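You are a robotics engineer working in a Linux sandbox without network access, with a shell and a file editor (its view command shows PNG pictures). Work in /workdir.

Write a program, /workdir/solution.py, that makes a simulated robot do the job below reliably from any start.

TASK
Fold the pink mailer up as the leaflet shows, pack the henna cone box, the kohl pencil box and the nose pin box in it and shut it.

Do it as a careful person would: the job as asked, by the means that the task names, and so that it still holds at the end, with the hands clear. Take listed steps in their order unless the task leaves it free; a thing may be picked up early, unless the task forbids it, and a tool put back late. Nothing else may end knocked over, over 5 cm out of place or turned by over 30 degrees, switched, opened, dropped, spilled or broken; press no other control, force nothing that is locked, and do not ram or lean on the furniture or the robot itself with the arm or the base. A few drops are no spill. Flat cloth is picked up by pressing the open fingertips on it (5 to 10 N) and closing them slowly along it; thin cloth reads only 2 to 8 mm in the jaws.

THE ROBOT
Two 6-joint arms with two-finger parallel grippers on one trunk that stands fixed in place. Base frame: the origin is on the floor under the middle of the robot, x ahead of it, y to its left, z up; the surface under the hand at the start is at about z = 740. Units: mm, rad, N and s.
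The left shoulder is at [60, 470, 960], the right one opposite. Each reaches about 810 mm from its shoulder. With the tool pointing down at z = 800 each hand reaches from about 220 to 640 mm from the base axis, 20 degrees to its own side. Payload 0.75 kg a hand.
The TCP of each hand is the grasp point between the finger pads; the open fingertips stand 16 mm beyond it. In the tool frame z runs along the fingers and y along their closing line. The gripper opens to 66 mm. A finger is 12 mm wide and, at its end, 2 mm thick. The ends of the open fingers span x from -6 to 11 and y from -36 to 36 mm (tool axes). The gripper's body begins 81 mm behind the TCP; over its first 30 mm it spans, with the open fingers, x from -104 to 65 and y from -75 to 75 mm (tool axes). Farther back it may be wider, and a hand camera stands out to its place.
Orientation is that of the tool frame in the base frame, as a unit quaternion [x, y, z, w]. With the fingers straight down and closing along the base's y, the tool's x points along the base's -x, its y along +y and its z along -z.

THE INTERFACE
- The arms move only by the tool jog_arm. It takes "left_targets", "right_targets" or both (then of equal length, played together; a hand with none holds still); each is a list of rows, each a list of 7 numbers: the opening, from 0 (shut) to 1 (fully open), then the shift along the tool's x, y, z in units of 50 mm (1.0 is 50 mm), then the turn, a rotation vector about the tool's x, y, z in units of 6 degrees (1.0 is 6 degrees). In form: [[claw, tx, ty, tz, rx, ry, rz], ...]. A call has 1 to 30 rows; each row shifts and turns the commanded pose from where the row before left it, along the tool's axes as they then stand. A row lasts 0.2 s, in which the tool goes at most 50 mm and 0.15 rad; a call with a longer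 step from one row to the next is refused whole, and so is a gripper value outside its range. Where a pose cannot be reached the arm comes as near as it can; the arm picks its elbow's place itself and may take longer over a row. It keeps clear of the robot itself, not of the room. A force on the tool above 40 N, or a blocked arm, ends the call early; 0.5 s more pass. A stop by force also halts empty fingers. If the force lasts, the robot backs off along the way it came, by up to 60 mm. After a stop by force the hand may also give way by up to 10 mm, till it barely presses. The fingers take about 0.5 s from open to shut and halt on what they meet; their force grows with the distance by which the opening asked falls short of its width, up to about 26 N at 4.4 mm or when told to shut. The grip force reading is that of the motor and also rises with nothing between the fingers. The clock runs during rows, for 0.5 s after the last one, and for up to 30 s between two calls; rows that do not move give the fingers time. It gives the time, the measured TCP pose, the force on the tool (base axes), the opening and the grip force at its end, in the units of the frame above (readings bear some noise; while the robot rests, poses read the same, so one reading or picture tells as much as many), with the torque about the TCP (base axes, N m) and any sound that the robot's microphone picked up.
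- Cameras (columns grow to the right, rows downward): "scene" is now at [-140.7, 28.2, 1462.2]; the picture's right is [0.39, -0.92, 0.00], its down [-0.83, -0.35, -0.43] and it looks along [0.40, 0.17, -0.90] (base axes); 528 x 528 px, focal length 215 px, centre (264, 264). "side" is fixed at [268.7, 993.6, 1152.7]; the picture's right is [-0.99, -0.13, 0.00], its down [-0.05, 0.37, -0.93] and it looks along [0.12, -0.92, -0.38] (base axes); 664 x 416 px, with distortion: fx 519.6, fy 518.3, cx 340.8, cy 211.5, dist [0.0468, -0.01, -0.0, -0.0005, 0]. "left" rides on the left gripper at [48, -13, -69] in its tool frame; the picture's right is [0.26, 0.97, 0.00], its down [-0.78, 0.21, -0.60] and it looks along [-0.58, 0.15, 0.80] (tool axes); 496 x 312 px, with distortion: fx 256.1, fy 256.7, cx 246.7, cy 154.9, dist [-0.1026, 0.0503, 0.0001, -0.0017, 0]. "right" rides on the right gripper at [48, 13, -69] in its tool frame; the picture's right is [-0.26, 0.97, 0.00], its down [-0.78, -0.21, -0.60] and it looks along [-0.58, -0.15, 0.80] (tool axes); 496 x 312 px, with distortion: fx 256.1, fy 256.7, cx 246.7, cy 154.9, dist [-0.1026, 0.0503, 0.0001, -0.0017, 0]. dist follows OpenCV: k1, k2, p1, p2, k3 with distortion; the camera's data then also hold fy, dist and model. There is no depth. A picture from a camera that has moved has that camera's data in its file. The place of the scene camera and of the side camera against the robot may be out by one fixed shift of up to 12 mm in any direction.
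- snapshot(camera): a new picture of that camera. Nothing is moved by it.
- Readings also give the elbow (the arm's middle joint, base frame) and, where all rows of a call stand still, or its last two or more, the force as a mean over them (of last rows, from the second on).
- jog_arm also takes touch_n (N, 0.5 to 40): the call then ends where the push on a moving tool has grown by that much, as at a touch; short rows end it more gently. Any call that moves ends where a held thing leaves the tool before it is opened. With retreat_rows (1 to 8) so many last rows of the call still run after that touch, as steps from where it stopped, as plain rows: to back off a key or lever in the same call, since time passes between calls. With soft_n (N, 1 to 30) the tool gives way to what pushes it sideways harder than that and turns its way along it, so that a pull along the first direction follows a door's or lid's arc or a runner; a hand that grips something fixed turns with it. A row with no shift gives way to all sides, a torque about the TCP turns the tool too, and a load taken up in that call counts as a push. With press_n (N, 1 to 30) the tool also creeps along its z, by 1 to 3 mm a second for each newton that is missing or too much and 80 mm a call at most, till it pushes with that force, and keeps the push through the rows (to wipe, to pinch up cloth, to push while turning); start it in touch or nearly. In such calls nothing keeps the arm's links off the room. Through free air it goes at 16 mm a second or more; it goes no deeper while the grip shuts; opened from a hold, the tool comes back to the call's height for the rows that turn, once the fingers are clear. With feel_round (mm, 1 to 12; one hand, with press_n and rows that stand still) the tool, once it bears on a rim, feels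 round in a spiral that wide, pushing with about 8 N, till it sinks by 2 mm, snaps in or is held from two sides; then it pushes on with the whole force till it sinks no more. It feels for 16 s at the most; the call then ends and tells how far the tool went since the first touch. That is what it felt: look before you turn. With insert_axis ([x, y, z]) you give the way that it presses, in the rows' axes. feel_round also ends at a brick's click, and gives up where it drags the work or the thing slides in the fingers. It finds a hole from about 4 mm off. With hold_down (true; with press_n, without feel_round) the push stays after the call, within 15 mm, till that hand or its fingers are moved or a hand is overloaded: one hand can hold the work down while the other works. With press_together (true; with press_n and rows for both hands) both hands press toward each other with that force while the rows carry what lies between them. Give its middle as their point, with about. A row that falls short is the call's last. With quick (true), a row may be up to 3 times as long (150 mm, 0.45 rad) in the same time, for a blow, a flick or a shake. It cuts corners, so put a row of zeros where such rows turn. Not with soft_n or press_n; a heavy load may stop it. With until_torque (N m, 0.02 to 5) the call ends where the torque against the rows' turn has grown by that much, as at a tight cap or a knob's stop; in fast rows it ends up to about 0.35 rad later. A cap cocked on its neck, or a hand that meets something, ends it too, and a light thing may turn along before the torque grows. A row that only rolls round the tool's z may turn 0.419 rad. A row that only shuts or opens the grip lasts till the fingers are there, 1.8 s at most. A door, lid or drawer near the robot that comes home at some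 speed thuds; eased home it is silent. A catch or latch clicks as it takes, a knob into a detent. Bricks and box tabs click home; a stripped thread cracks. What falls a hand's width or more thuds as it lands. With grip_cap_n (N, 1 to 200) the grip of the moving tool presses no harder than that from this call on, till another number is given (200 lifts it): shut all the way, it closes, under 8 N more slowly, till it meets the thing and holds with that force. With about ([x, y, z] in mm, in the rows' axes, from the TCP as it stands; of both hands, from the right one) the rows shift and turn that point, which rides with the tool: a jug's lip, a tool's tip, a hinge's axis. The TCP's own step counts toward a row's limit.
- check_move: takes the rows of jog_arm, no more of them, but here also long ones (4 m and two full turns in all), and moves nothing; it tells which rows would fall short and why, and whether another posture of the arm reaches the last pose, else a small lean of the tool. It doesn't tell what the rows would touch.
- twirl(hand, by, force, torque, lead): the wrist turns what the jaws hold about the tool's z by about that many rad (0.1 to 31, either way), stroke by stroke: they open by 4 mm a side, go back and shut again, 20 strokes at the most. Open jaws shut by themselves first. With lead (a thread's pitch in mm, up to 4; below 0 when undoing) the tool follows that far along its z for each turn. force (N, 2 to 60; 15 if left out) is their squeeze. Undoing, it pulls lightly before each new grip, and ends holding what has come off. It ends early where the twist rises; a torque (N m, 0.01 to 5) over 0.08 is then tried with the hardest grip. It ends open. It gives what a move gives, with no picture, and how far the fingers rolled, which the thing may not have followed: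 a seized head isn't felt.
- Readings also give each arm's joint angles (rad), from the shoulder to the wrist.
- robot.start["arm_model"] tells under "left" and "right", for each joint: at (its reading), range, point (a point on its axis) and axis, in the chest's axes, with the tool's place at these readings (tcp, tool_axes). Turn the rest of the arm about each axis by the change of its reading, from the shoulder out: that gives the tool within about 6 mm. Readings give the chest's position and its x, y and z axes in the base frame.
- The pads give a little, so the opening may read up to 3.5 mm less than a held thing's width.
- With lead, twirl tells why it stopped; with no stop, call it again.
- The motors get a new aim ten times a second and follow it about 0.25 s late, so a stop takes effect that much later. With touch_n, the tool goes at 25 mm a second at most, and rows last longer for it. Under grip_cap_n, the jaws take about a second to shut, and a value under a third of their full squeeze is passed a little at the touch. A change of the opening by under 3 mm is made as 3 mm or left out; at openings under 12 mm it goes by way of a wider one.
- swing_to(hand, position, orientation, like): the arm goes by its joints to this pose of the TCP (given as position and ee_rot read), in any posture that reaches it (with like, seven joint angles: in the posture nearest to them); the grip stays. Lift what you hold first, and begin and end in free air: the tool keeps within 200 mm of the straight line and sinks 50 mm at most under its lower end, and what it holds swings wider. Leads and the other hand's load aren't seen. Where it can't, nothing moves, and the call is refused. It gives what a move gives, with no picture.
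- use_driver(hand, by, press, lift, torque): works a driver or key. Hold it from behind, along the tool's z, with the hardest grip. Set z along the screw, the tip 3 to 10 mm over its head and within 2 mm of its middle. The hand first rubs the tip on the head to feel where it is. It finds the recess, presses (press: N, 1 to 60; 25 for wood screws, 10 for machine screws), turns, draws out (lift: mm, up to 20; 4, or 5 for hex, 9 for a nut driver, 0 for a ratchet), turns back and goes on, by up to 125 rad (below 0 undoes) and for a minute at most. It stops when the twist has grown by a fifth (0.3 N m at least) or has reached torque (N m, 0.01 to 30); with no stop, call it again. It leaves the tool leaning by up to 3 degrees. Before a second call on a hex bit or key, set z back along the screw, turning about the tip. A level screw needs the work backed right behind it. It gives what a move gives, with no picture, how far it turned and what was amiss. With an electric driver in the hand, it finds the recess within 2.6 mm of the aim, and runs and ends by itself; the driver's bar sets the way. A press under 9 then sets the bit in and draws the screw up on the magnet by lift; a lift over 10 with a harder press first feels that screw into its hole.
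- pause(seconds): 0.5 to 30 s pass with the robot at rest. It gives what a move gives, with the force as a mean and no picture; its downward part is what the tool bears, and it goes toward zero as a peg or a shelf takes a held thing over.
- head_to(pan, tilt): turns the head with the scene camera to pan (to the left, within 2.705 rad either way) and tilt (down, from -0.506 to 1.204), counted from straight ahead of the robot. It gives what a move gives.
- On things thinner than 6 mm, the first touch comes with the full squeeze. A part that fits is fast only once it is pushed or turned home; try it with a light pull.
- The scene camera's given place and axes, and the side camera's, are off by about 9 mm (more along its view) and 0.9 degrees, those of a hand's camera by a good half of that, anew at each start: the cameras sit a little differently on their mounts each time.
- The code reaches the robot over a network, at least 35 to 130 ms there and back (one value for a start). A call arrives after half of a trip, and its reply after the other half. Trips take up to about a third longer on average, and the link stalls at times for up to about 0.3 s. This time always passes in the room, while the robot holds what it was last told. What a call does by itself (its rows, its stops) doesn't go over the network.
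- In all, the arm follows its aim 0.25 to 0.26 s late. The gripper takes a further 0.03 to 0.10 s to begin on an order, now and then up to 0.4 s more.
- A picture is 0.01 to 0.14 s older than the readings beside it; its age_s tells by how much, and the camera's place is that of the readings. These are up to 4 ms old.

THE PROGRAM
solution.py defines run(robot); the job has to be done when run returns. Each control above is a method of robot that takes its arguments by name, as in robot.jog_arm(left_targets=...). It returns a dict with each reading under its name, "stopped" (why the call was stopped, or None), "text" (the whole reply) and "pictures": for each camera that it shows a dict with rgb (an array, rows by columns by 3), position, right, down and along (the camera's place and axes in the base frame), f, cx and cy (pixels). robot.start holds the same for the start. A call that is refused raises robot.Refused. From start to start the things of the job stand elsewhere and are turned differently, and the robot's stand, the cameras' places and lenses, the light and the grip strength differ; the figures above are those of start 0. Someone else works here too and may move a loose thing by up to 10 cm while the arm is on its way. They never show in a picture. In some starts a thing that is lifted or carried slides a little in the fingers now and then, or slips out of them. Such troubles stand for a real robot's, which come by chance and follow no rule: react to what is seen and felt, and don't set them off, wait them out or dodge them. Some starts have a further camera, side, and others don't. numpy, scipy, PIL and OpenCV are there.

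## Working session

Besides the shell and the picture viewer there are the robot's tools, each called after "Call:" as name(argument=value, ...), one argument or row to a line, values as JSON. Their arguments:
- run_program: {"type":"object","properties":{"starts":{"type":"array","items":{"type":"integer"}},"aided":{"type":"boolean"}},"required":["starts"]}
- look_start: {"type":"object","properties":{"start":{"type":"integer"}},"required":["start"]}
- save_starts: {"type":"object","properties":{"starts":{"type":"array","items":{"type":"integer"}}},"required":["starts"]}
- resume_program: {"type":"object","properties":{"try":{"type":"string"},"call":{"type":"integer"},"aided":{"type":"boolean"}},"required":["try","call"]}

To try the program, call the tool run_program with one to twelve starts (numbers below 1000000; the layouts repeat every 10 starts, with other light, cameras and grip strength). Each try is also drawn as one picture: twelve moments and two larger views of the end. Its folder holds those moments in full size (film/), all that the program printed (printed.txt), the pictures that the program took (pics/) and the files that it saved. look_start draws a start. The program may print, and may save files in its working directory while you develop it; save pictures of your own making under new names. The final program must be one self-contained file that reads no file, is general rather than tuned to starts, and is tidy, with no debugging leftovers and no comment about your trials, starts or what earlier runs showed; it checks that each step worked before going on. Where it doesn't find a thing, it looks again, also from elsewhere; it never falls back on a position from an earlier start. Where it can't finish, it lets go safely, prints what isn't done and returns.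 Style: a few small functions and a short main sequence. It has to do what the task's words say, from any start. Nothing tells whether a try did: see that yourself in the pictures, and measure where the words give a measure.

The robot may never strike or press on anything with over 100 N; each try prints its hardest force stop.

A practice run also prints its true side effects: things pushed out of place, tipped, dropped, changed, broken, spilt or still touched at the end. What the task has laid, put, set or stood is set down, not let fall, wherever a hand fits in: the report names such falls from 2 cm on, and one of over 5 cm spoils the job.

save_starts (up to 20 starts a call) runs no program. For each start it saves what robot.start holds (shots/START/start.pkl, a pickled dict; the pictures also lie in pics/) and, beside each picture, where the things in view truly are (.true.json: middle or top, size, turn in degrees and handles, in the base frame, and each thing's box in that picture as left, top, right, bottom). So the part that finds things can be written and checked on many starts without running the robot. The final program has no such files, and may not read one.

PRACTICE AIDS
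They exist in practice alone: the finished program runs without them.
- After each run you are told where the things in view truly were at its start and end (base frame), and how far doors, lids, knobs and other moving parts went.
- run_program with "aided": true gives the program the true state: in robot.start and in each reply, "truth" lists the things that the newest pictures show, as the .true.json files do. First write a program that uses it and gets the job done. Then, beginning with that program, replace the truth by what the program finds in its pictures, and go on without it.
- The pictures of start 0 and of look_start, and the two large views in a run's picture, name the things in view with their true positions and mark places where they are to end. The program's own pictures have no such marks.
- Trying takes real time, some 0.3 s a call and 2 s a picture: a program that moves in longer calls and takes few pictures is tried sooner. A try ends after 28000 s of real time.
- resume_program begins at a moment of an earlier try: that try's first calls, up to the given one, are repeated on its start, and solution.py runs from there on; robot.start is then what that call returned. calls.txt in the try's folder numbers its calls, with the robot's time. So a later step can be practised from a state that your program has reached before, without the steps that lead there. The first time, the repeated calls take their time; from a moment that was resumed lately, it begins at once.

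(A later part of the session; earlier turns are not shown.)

```bash
cd /workdir && ls && wc -l core.py boxes.py job.py dev.py && cat core.py
```

```text
__pycache__
ba.pkl
ba.py
boxes.py
cal1.py
clear.py
core.py
core_065.py
core_070.py
dev.py
ev.py
ev2.py
ev3.py
exp1.py
fing.py
fing2.py
fing3.py
fitk.py
job.py
job_065.py
job_070.py
job_old4.py
job_old5.py
lay.py
lg.py
lib0.py
lo.sh
mk.py
montage.py
pics
rs.py
runs
shots
show.py
solution.py
start0
t1.py
t10.py
t11.py
t2.py
t3.py
t4.py
t5.py
t6.py
t7.py
t8.py
t9.py
v
vw.py
  685 core.py
   48 boxes.py
  729 job.py
  111 dev.py
 1573 total
import itertools
import re

import cv2
import numpy as np
from scipy.ndimage import map_coordinates
from scipy.optimize import least_squares
from scipy.spatial.transform import Rotation

TABLE = 740.0
CARD = 3.0
JAW = 66.0
TIP = np.array([3.7, 0.0, 16.0])        # middle of the fingertips in the tool frame
SIDE = {'left': 1, 'right': -1}


class Failed(Exception):
    """A step could not be done."""


class Slipped(Failed):
    """What was held left the fingers, in this row of the move."""


# ---------------------------------------------------------------- geometry

def unit(a):
    return np.asarray(a, float) / np.linalg.norm(a)


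def spin(vector):
    return cv2.Rodrigues(np.asarray(vector, float))[0]


def turn(axis, degrees):
    return spin(unit(axis) * np.radians(degrees))


def rotvec(R):
    return Rotation.from_matrix(R).as_rotvec()


def frame(R=np.eye(3), p=(0, 0, 0)):
    T = np.eye(4)
    T[:3, :3], T[:3, 3] = R, p
    return T


def flat(x, y, yaw, z=TABLE):
    return frame(turn((0, 0, 1), yaw), (x, y, z))


def carry(T, points):
    return np.asarray(points, float) @ T[:3, :3].T + T[:3, 3]


def nudge(T, x):
    """T shifted by x[:3] and turned by x[3:] (mm at an arm of 200 mm)."""
    return frame(spin(x[3:6] / 200) @ T[:3, :3], T[:3, 3] + x[:3])


def squared(columns):
    U, _, V = np.linalg.svd(np.array(columns, float).T)
    return U @ V


def between(A, B, t):
    R = spin(rotvec(B[:3, :3] @ A[:3, :3].T) * t) @ A[:3, :3]
    return frame(R, A[:3, 3] * (1 - t) + B[:3, 3] * t)


def apart(A, B):
    return np.linalg.norm(A[:3, 3] - B[:3, 3]), np.linalg.norm(rotvec(A[:3, :3] @ B[:3, :3].T))


# ---------------------------------------------------------------- arms

class Arm:
    """One arm: its kinematics, its measured faults and the state of its command."""
    JOINTS = [0, 1, 3, 4, 5, 6]
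    LAG = np.array([[-2.5, -5.5, -13, -3, -5.5, -2], [2.5, 0, 2.5, 3, 4.5, 2]]) / 1000
    GIVE = np.array([60, 30, 25, 45, 35, 60]) / 1000
    STIFFNESS = np.array([110, 300, 330, 80, 160, 15]) * 1000.0

    def __init__(self, name, start):
        model, chest = start['arm_model'][name], np.array([0, 0, 960.0])
        self.name, self.side = name, SIDE[name]
        self.zero = np.array(model['at'])[self.JOINTS]
        self.range = np.array(model['range'])[self.JOINTS]
        self.pivots = np.array(model['point'])[self.JOINTS] + chest
        self.axes = np.array([unit(a) for a in np.array(model['axis'])[self.JOINTS]])
        self.rest = frame(squared(model['tool_axes']), model['tcp'] + chest)
        self.offset = np.zeros(6)           # true joint angles less their readings
        self.mount = None                   # the camera in the tool frame
        self.command = self.zero.copy()     # joint angles last commanded
        self.goal = self.zero.copy()        # joint readings last aimed at
        self.sense = np.zeros(6)            # way in which each joint last moved
        self.load = np.zeros(6)             # what is commanded on top, to push
        self.lag = self.LAG.copy()          # how far each joint trails, going back and going on
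        self.run = np.zeros(6)              # how far each joint has gone since it last turned back
        self.opening = JAW
        self.read(start)

    def read(self, reply):
        self.q = np.array(reply[self.name + '_joint angles'])[self.JOINTS]
        self.gap = reply[self.name + '_finger_gap']
        self.force = np.array(reply[self.name + '_wrist_force'])

    def forward(self, q):
        """Tool frame and Jacobian at these joint angles."""
        R, t, axes, pivots = np.eye(3), np.zeros(3), [], []
        for axis, pivot, angle in zip(self.axes, self.pivots, q - self.zero):
            axes.append(R @ axis)
            pivots.append(R @ pivot + t)
            R = R @ spin(axis * angle)
            t = pivots[-1] - R @ pivot
        T = frame(R, t) @ self.rest
        return T, np.vstack([np.cross(axes, T[:3, 3] - pivots).T, 200 * np.transpose(axes)])

    def tool(self, q):
        return self.forward(q + self.offset)[0]

    def tip(self, q=None):
        """True frame of the fingertips."""
        return self.tool(self.q if q is None else q) @ frame(p=TIP)

    def solve(self, tip, q, anew=0):
        """Joint readings near q that bring the fingertips to this frame, or None.

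        With anew (1 or -1), the wrist is bent that way, whatever posture q leads to."""
        want, q = tip @ frame(p=-TIP), q + self.offset
        for _ in range(80):
            T, J = self.forward(q)
            miss = np.r_[want[:3, 3] - T[:3, 3], 200 * rotvec(want[:3, :3] @ T[:3, :3].T)]
            if np.linalg.norm(miss) < 0.02:
                break
            step = np.linalg.solve(J.T @ J + 9 * np.eye(6), J.T @ miss)
            q = q + step * min(1, 0.3 / np.abs(step).max())
        else:
            return None
        if anew:
            if q[4] * anew < 0:
                q = q * [1, 1, 1, 1, -1, 1] + [0, 0, 0, np.pi, 0, np.pi]
            q = (q + np.pi) % (2 * np.pi) - np.pi
        q = q - self.offset
        low = self.range[:, 0] + [0.05, 0.05, 0.25, 0.05, 0.05, 0.05]
        return q if np.all((q > low) & (q < self.range[:, 1] - 0.05)) else None

    def swing(self, tip):
        """Joint readings, one set a row, that lead to this frame by an even turn of all joints."""
        end = self.solve(tip, self.goal, anew=True)
        if end is None:
            raise Failed(f'the {self.name} hand cannot reach {tip[:3, 3].round()}')
        count = int(np.max(np.abs(end - self.goal) / [0.06, 0.06, 0.07, 0.1, 0.1, 0.12])) + 1
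        return [self.goal + (end - self.goal) * k / count for k in range(1, count + 1)]

    def follow(self, tip):
        q = self.solve(tip, self.goal)
        if q is None:
            raise Failed(f'the {self.name} hand cannot reach {tip[:3, 3].round()}')
        return q

    def pressing(self, tip, force, point=None):
        """The frame to aim at so that the fingers, held up at this frame, push with that force."""
        q = self.follow(tip)
        tool, J = self.forward(q + self.offset)
        lever = (tip[:3, 3] if point is None else point) - tool[:3, 3]
        return self.tip(q + J.T @ np.r_[force, np.cross(lever, force) / 200] / self.STIFFNESS)

    def aim(self, q):
        """Command the joints to q, with their friction and sag allowed for; gives the tool's step."""
        step = np.where(np.abs(q - self.goal) > 3e-4, q - self.goal, 0)
        self.run = np.where(step * self.sense < 0, 0, self.run) + np.abs(step)
        self.sense = np.where(step, np.sign(step), self.sense)
        self.goal = self.goal + step
        wrist = carry(self.forward(self.goal)[0], (0, 0, -200)) - self.pivots[1]
        back, on = self.lag - np.outer([1, 0], [0, 8.8e-5 * np.hypot(*wrist[:2]), 0, 0, 0, 0])
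        before = self.forward(self.command)[0]
        self.command = self.goal + (on + back) / 2 + self.sense * (on - back) / 2 + self.load
        return before, self.forward(self.command)[0]

    def rows(self, before, after, count):
        rows = []
        for k in range(count):
            step = np.linalg.inv(between(before, after, k / count)) @ between(before, after, (k + 1) / count)
            rows.append([self.opening / JAW, *step[:3, 3] / 50, *rotvec(step[:3, :3]) / np.radians(6)])
        return np.array(rows).tolist()

    def learn(self):
        """After a move through free air, take what the joints lack of their goal as lag."""
        for lag, sense in zip(self.lag, (-1, 1)):
            lag += 0.25 * np.clip(self.goal - self.q, -0.006, 0.006) * (self.sense == sense) * (self.run > 0.02)
        self.run[:] = 0

    def trim(self):
        """Set the command to make up for what the joints lack of their goal."""
        miss = self.goal - self.q
        self.load = self.load + np.where(miss * self.sense > 0, miss, 0)
        self.sense = np.where(np.abs(miss) > 0.002, np.sign(miss), self.sense)

    def lose_command(self):
        """After a stop, the command lies where the arm has got to."""
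        self.command, self.goal, self.sense = self.q.copy(), self.q.copy(), np.zeros(6)


class Rig:
    """The robot with its two arms."""
    carrying = False

    def __init__(self, robot):
        self.robot = robot
        self.left, self.right = self.arms = [Arm(name, robot.start) for name in SIDE]
        self.heard = ''
        self.whites = {}                    # the table's colour in each camera
        self.surveys = []
        self.head = None                    # true frame of the scene camera

    def jog(self, rows, **options):
        self.reply = self.robot.jog_arm(**{arm.name + '_targets': r for arm, r in rows.items()}, **options)
        for arm in self.arms:
            arm.read(self.reply)
        self.heard += ' '.join(line for line in self.reply['text'].splitlines() if 'click' in line)
        return self.reply['stopped']

    def play(self, rows, **options):
        count = max(len(r) for r in rows.values())
        for arm in rows:
            rows[arm] = rows[arm] + [[arm.opening / JAW] + [0] * 6] * (count - len(rows[arm]))
        for k in range(0, count, 30):
            stopped = self.jog({arm: r[k:k + 30] for arm, r in rows.items()}, **options)
            short = [arm for arm in rows if f'{arm.name} hand out of reach' in self.reply['text']]
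            for arm in rows if short else ():
                print([l for l in self.reply['text'].splitlines() if 'reach' in l])
                arm.lose_command()
            if stopped:
                self.recover({arm: arm.goal for arm in self.arms if arm not in rows})
            if 'held thing left' in (stopped or ''):
                raise Slipped(k + int(re.search(r'row (\d+)', stopped + ' row 30')[1]))
            if stopped or short:
                raise Failed(f"a move was cut short: {stopped or 'out of reach'}")

    def recover(self, goals):
        """A stop leaves both commands where the arms are; a hand that was at rest takes up its own again."""
        for attempt in range(4):
            rows = {}
            for arm in self.arms:
                arm.lose_command()
            if not goals or attempt == 3:
                return
            self.step(rows, goals, pace=8)
            if not self.jog(rows):
                return

    def step(self, rows, goals, pace=48):
        """Add the rows that take the arms to these joint angles together, by pace mm a row at most."""
        steps = {arm: arm.aim(q) for arm, q in goals.items()}
        count = int(max(max(length / pace, angle / 0.14) for length, angle in (apart(*s) for s in steps.values()))) + 1
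        for arm, step in steps.items():
            rows.setdefault(arm, []).extend(arm.rows(*step, count))

    def move(self, ways, pace=30, free=True, exact=False, loaded=False):
        """Take the arms through their lists of fingertip frames together, by pace mm a row.

        A frame may come paired with the opening that the fingers take on the way to it."""
        rows, ends, here = {}, [], {arm: arm.tip(arm.goal) for arm in ways}
        for arm in () if loaded else ways:
            arm.load = np.zeros(6)
        for k in range(max(len(way) for way in ways.values())):
            there = {arm: way[min(k, len(way) - 1)] for arm, way in ways.items()}
            for arm in ways:
                if isinstance(there[arm], tuple):
                    there[arm], arm.opening = there[arm]
            spans = [apart(here[arm], there[arm]) for arm in ways]
            count = int(max(max(length / pace, angle / min(0.1, pace / 100)) for length, angle in spans)) + 1
            for t in np.arange(1, count + 1) / count:
                self.step(rows, {arm: arm.follow(between(here[arm], there[arm], t)) for arm in ways}, min(48, 1.5 * pace))
            here = there
            ends.append(len(rows[arm]))
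        try:
            self.play(rows)
        except Slipped as slip:
            print('slip', slip)
            if self.carrying:
                raise
            done = min(int(np.searchsorted(ends, slip.args[0])), len(ends) - 1)
            return self.move({arm: way[min(done, len(way) - 1):] for arm, way in ways.items()}, pace, False, exact, loaded)
        for arm in ways if free else ():
            arm.learn()
        for _ in range(2 if exact else 0):
            off, rows = [arm for arm in ways if apart(arm.tip(), here[arm])[0] > 1.2], {}
            for arm in off:
                arm.trim()
                self.step(rows, {arm: arm.goal})
            if off:
                self.play(rows)

    def push(self, arm, way, pace=8, stride=2, settle=0):
        """Move against springy card, making up on the way for what the joints give under its load."""
        for part in [way[k:k + stride] for k in range(0, len(way), stride)] + [way[-1:]] * settle:
            self.move({arm: part}, pace, free=False, loaded=True)
            arm.load = np.clip(arm.load + arm.goal - arm.q, -arm.GIVE, arm.GIVE)

    def bear(self, arm, force):
        """Push with the fingertips where they are."""
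        tool, J = arm.forward(arm.goal + arm.offset)
        lever, rows = arm.tip(arm.goal)[:3, 3] - tool[:3, 3], {}
        arm.load = J.T @ np.r_[force, np.cross(lever, force) / 200] / arm.STIFFNESS
        arm.sense = np.where(np.abs(arm.load) > 0.002, np.sign(arm.load), arm.sense)
        self.step(rows, {arm: arm.goal}, pace=4)
        self.play(rows)

    def jump(self, arm, tip, wrist=1):
        """Swing the arm to this frame; its command is then known exactly."""
        q = arm.solve(tip, arm.goal, anew=wrist)
        tool = arm.forward(q)[0]
        arm.read(self.robot.swing_to(hand=arm.name, position=tool[:3, 3].tolist(), like=np.insert(q, 2, 0).tolist(),
                                     orientation=Rotation.from_matrix(tool[:3, :3]).as_quat().tolist()))
        arm.lose_command()
        arm.command, arm.load = q, np.zeros(6)

    def swing(self, tips):
        """Take each arm to its frame through free air, by its joints."""
        rows = {}
        for arm, tip in tips.items():
            for q in arm.swing(tip):
                self.step(rows, {arm: q})
        self.play(rows)
        for arm in tips:
            arm.learn()

    def grip(self, openings, rows=4, **options):
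        for arm, opening in openings.items():
            arm.opening = opening
        self.play({arm: [[arm.opening / JAW] + [0] * 6] * rows for arm in openings}, **options)

    def look(self, arm=None):
        """A picture from the camera of this arm, or else of the scene; its place is as calibrated."""
< truncated lines 394-457 >
...s + 0.5 * along, place) - at
        normal = tangent[:, ::-1] * [1, -1] / (np.linalg.norm(tangent, axis=1, keepdims=True) + 1e-9)
        return at, normal * np.sign(((self.pixels(points + outward, place) - at) * normal).sum(1))[:, None]

    def on_level(self, pixel, z):
        """The point at the height z that shows at this pixel."""
        d = self.data
        lens = np.array([[d['f'], 0, d['cx']], [0, d.get('fy', d['f']), d['cy']], [0, 0, 1]])
        x, y = cv2.undistortPoints(np.float32([[pixel]]), lens, np.array(d.get('dist', [])))[0, 0]
        ray = self.place[:3, :3] @ (x, y, 1)
        return self.place[:3, 3] + ray * (z - self.place[2, 3]) / min(ray[2], -0.05)


def sample(image, pixels):
    at = np.nan_to_num(pixels, nan=-9) - 0.5
    return map_coordinates(image, [at[..., 1], at[..., 0]], order=1, cval=np.nan)


def steps_across(image, at, normal, reach, width, valid=None):
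    """Place and size of the largest fall of the image along each normal."""
    t = np.arange(-reach - width, reach + width + 0.01, 0.5)
    line, k = at[:, None] + t[:, None] * normal[:, None], int(4 * width)
    values = sample(image, line)
    if valid is not None:
        values[~(sample(valid, line) > 0.5)] = np.nan
    fall = np.nan_to_num(values[:, :-k] - values[:, k:])
    best, size = fall.argmax(1), fall.max(1)
    weight = np.clip(fall - 0.6 * size[:, None], 0, None) * (np.abs(np.arange(fall.shape[1]) - best[:, None]) <= k)
    shift = (weight * t[k // 2:-k // 2]).sum(1) / (weight.sum(1) + 1e-9)
    return at + shift[:, None] * normal, np.where((best > 0) & (best < fall.shape[1] - 1), size, 0)


def finger_edges(gap):
    """Points, directions and outward sides of the fingers' outline, in the tool frame."""
    edges = []
    for s in (1, -1):
        for d in np.linspace(3, 38, 12):
            far, near = np.array([-0.358, s * 0.098, -1]), np.array([0.208, s * 0.416, -1])
            edges.append([(-0.88, s * gap / 2, 16) + d * far, far, (-3, 0, 0)])
            edges.append([(8.71, s * (gap / 2 + 2.71), 16) + d * near, near, (0, 3 * s, 0)])
        edges += [[(x, s * gap / 2, 16), (1, 0, 0), (0, 0, 3)] for x in np.linspace(1, 6.7, 6)]
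    return np.array(edges, float).transpose(1, 0, 2)


def find_mount(pictures, nominal, gap):
    """The camera's frame on the hand, from the outline of the open fingers."""
    picture, edges = pictures[0], finger_edges(gap)
    dark = -np.max([p.light for p in pictures], axis=0)
    soft = cv2.GaussianBlur(np.clip(dark, -110, -60), (0, 0), 2)
    shifts = np.array(list(itertools.product(np.arange(-15, 15.1, 1.5), repeat=3)))
    at, normal = picture.pixels(edges[0] - shifts[:, None], nominal), picture.normals(*edges, nominal)[1]
    score = np.nansum(sample(soft, at - 4 * normal) - sample(soft, at + 4 * normal), axis=1)
    x = np.r_[shifts[score.argmax()], 0, 0, 0]
    for reach in (8, 4, 2, 2):
        at, normal = picture.normals(*edges, nudge(nominal, x))
        found, size = steps_across(dark, at, normal, reach, 1.5)
        x = least_squares(lambda x: np.r_[
            ((picture.pixels(edges[0], nudge(nominal, x)) - found) * normal).sum(1)[size > 30] / 0.3,
            x[:3] / 5, x[3:] / 1.2], x, loss='soft_l1').x
    return nudge(nominal, x)


# ---------------------------------------------------------------- the mailer

def mailer_panels():
    """Name: (parent, point on the hinge, axis, outline), on the flat blank with x towards the lid."""
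    def both_sides(*half):
        return np.array([(u, -v) for u, v in half] + [*half[::-1]])
    panels = {'base': (None, (0, 0), (1, 0), both_sides((-56.5, 98.3), (56.5, 98.3))),
              'front': ('base', (-56.5, 0), (0, 1), both_sides((-119.6, 94.9), (-56.5, 94.9))),
              'back': ('base', (56.5, 0), (0, -1), both_sides((56.5, 94.9), (119.6, 94.9))),
              'lid': ('back', (119.6, 0), (0, -1), both_sides((119.6, 87.5), (229.2, 87.5))),
              'flap': ('lid', (229.2, 0), (0, -1), both_sides((229.2, 82.3), (269.7, 81.9), (278.9, 75.3), (285, 67.6)))}
    ear = np.array([(60, 94.9), (117.7, 94.9), (116, 122.5), (101.9, 147.7), (60, 147.7)])
    for name, parent, v, outline in (
            ('outer', 'base', 98.3, [(-58.1, 98.3), (58.1, 98.3), (58.1, 161.4), (-58.1, 161.4)]),
            ('top', 'outer', 161.4, [(-55, 161.4), (55, 161.4), (54, 168), (-54, 168)]),
            ('inner', 'top', 168, [(-54, 168), (54, 168), (51, 230.2), (-51, 230.2)]),
            ('front ear', 'front', 94.9, (ear * [-1, 1])[::-1]), ('back ear', 'back', 94.9, ear),
            ('wing', 'lid', 86.9, [(122, 86.9), (222, 86.9), (203.7, 140.6), (170.6, 140.8), (164.6, 138.6),
                                   (143.3, 123.3), (128.2, 106.9)])):
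        for s in (1, -1):
            panels[name, s] = (parent if parent in panels else (parent, s), (0, s * v), (s, 0),
                               (np.array(outline) * [1, s])[::s])
    return panels


def rim(outline):
    """Points along a panel's outline, with the edge's direction and its outward side at each."""
    edges = []
    for a, b in zip(outline, np.roll(outline, -1, 0)):
        count, d = int(np.linalg.norm(b - a) / 5) + 1, unit(b - a)
        edges += [[(*(a + (b - a) * (k + 0.5) / count), CARD / 2), (*d, 0), (d[1], -d[0], 0)] for k in range(count)]
    return np.array(edges).transpose(1, 0, 2)


PANELS = mailer_panels()
HINGES = list(PANELS)[1:]
RIMS = {name: rim(panel[3]) for name, panel in PANELS.items()}


def folded(name, angles):
    """The frame that takes a panel from the flat blank to its place at these hinge angles."""
    parent, pivot, axis, _ = PANELS[name]
    if parent is None:
        return np.eye(4)
    R, pivot = turn((*axis, 0), angles.get(name, 0)), np.array([*pivot, CARD / 2])
    return folded(parent, angles) @ frame(R, pivot - R @ pivot)


def shadow(picture, base, angles):
    """Where the mailer shows in the picture."""
    mask = np.zeros(picture.pink.shape, np.float32)
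    for name in PANELS:
        at = picture.pixels(carry(base @ folded(name, angles), RIMS[name][0])) - 0.5
        at = at[~np.isnan(at[:, 0])]
        if len(at) > 2:
            cv2.fillPoly(mask, [np.int32(at * 8)], 1, shift=3)
    return mask


def silhouette(picture, base, angles, reach):
    """Points on the mailer's outline in the picture, the pixels at which they are found, their normals,
    and how the points move with the base's x, y and yaw and with each hinge."""
    frames, parts = {name: base @ folded(name, angles) for name in PANELS}, []
    for name, T in frames.items():
        points, along, outward = RIMS[name]
        eye = carry(np.linalg.inv(T), picture.place[:3, 3]) - points
        points = carry(T, points + np.outer(((eye * outward).sum(1) < 0) * np.sign(eye[:, 2]), (0, 0, CARD / 2)))
        rates = np.zeros((len(points), 3, 3 + len(HINGES)))
        rates[:, :2, :2], rates[:, :, 2] = np.eye(2), np.cross((0, 0, np.pi / 180), points - base[:3, 3])
        while name != 'base':
            parent, pivot, axis, _ = PANELS[name]
            lever = points - carry(frames[name], (*pivot, CARD / 2))
            rates[:, :, 3 + HINGES.index(name)] = np.cross(frames[name][:3, :2] @ np.radians(axis), lever)
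            name = parent
        parts.append((points, along @ T[:3, :3].T, outward @ T[:3, :3].T, rates))
    points, along, outward, rates = map(np.concatenate, zip(*parts))
    (at, normal), mask = picture.normals(points, along, outward), shadow(picture, base, angles)
    found, size = steps_across(picture.pink, at, normal, reach, 1.5, picture.lit)
    good = (size > 0.1) & (sample(mask, at + 2 * normal) + sample(mask, at + 5 * normal) < 0.1)
    good &= (sample(mask, at - 3 * normal) > 0.9) & (sample(picture.pink, found + 3 * normal) < 0.15)
    good &= sample(picture.clear, found) > 0.5
    return points[good], found[good], normal[good], rates[good]


def misses(picture, points, found, normal, place=None):
    return np.nan_to_num(((picture.pixels(points, place) - found) * normal).sum(1))


def fit_mailer(pictures, base, angles):
    """The base's frame and the hinge angles that fit the mailer's outline in the pictures.

    Hinges expected at 0 or 90 degrees are held there by the table or by other panels; the others spring."""
    x = first = np.array([*base[:2, 3], np.degrees(rotvec(base[:3, :3])[2]), *[angles.get(h, 0) for h in HINGES]])
    firm = np.r_[0.05, 0.05, 0.2, np.where(first[3:] % 90 == 0, 0.7, 0.1)] ** 2
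    for reach in (18, 12, 8, 5, 3, 3):
        matrix, pull = np.diag(firm), firm * (first - x)
        for picture in pictures:
            coarse = np.linalg.norm(picture.place[:3, 3] - base[:3, 3]) / picture.data['f']
            points, found, normal, rates = silhouette(picture, flat(*x[:3]), dict(zip(HINGES, x[3:])), int(reach / coarse) + 2)
            miss = misses(picture, points, found, normal)
            slope = np.stack([misses(picture, points + step, found, normal) - miss for step in np.eye(3)], 1)
            noise = 0.3 ** 2 + (slope ** 2).sum(1)
            J, weight = np.einsum('ni,nij->nj', slope, rates), 0.2 / (noise + (2.5 * miss / reach) ** 2)
            matrix, pull = matrix + (J.T * weight) @ J, pull - (J.T * weight) @ miss
        x = x + np.linalg.solve(matrix, pull)
    return flat(*x[:3]), dict(zip(HINGES, x[3:]))


def agreement(pictures, base, angles):
    """The area, in square cm, of pink less table in the pictures where the mailer should show."""
    return sum((shadow(p, base, angles) * p.votes()).sum()
               * (np.linalg.norm(p.place[:3, 3] - base[:3, 3]) / p.data['f']) ** 2 for p in pictures) / 100


def spot_blank(picture):
    """Rough frame of the flat blank in a picture of the scene camera."""
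    places = np.stack(np.meshgrid(range(100, 800, 4), range(-620, 680, 4), [TABLE + CARD], indexing='ij'), -1)
    view, best = np.nan_to_num(sample(picture.votes(), picture.pixels(places[:, :, 0]))), (0.45, None)
    for yaw in range(-180, 180, 3):
        shape = np.zeros((161, 161), np.float32)
        for panel in PANELS.values():
            cv2.fillPoly(shape, [np.int32(panel[3] @ turn((0, 0, 1), yaw)[1::-1, :2].T / 4 + 80.5)], 1)
        score = cv2.filter2D(view, -1, shape, borderType=cv2.BORDER_CONSTANT) / shape.sum()
        if score.max() > best[0]:
            best = score.max(), flat(*places.reshape(-1, 3)[score.argmax(), :2], yaw)
    return best[1]


# ---------------------------------------------------------------- calibration

def fit_camera(picture, blank, reaches, doubt):
    """Move the picture's camera till the flat blank's outline fits; gives the points that do."""
    first, x = picture.place, np.zeros(6)
    for reach in reaches:
        edges = silhouette(picture, blank, {}, reach)[:3]
        x = least_squares(lambda x: np.r_[misses(picture, *edges, nudge(first, x)), x / doubt],
                          x, loss='cauchy', f_scale=reach / 5, max_nfev=15).x
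        picture.place = nudge(first, x)
    return [part[np.abs(misses(picture, *edges)) < 0.7] for part in edges]


def sight(arm, q, picture, blank):
    """The blank's outline in a hand's picture, however far the arm's readings are out."""
    tries = []
    for first in (36, 24, 14):
        picture.place = arm.tool(q) @ arm.mount
        tries.append(fit_camera(picture, blank, (first, 14, 8, 5, 3), 20))
    points, found, normal = max(tries, key=lambda edges: len(edges[0]))
    return arm, q, picture, (carry(np.linalg.inv(blank), points), found, normal)


def calibrate(rig):
    """Fit the joint offsets of both arms to all their sights of the blank; gives its latest frame."""
    def placed(x):
        return [blank @ flat(*own, 0) for (blank, _), own in zip(rig.surveys, x[24:].reshape(-1, 3))]

    def residuals(x):
        own, out = dict(zip(rig.arms, x[:24].reshape(2, 12))), [x[24:] / 20]
        for blank, (_, sights) in zip(placed(x), rig.surveys):
            for arm, q, picture, edges in sights:
                camera = arm.forward(q + own[arm][:6] / 200)[0] @ nudge(arm.mount, own[arm][6:])
                out.append(misses(picture, *edges, np.linalg.inv(blank) @ camera) / 3)
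        return np.concatenate(out + [own[arm] / [3, 3, 3, 8, 8, 8, 0.4, 0.4, 0.4, 1, 1, 1] for arm in rig.arms])

    x = least_squares(residuals, np.zeros(24 + 3 * len(rig.surveys)), loss='soft_l1', f_scale=0.5, max_nfev=30).x
    print('calibrate', x, [len(s[3][0]) for s in rig.surveys[-1][1]], residuals(x).std() * 3)
    for arm, own in zip(rig.arms, x[:24].reshape(2, 12)):
        arm.offset, arm.mount = own[:6] / 200, nudge(arm.mount, own[6:])
    return placed(x)[-1]


def park(rig, arm):
    return hand((330, 15 + arm.side * 270, 960), camera=(-0.3, arm.side, 0))


def reachable(arm, tip):
    """The frame, drawn in towards the shoulder as far as is needed."""
    inward = unit([60 - tip[0, 3], 470 * arm.side - tip[1, 3], 0])
    for shift in range(0, 300, 15):
        moved = frame(tip[:3, :3], tip[:3, 3] + shift * inward)
        if arm.solve(moved, arm.goal, anew=True) is not None:
            return moved
    raise Failed('no view of the mailer is within reach')


def tour(rig, arm, blank):
    """Views of the blank from several postures of the arm."""
    s, views = arm.side, [(arm, arm.q, rig.look(arm))]
    for p, point, camera in (((70, 90 * s, 210), (-0.3, -0.2 * s, -1), (-1, 0, 0)),
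                             ((-20, 170 * s, 130), (0, -1.0 * s, -1), (-1, 0, 0)),
                             ((30, 130 * s, 110), (0.4, -0.8 * s, -1), (0, 0, 1)),
                             ((0, 100 * s, 140), (0.4, 0, -1), (-1, 0, 0)),
                             ((20, 120 * s, 110), (0, 0, -1), (-0.3, s, 0))):
        rig.swing({arm: reachable(arm, hand(carry(blank, p), point, camera))})
        views.append((arm, arm.q, rig.look(arm)))
    rig.swing({arm: park(rig, arm)})
    if arm.mount is None:
        nominal = np.mean([np.linalg.inv(arm.tool(q)) @ picture.place for _, q, picture in views], 0)
        arm.mount = find_mount([view[2] for view in views], frame(squared(nominal[:3, :3].T), nominal[:3, 3]), JAW)
    return views


def survey(rig):
    """Find the flat blank, and calibrate both arms and all cameras on it."""
    blank = spot_blank(rig.look())
    for _ in range(4):
        if blank is None:
            raise Failed('the mailer is not to be seen')
        views = [view for arm in rig.arms for view in tour(rig, arm, blank)]
        before, picture = blank, rig.look()
        blank = spot_blank(picture)
        if blank is not None and apart(before, blank)[0] < 9 and apart(before, blank)[1] < 0.06:
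            break
    rig.surveys.append((blank, [sight(*view, blank) for view in views]))
    rig.base = calibrate(rig)
    fit_camera(picture, rig.base, (8, 4, 3, 3), np.array([9, 9, 9, 3, 3, 3]))
    rig.head = picture.place


def get_ready(rig):
    for arm in rig.arms:
        rig.jump(arm, park(rig, arm))
    rig.robot.head_to(pan=0.0, tilt=1.0)
```

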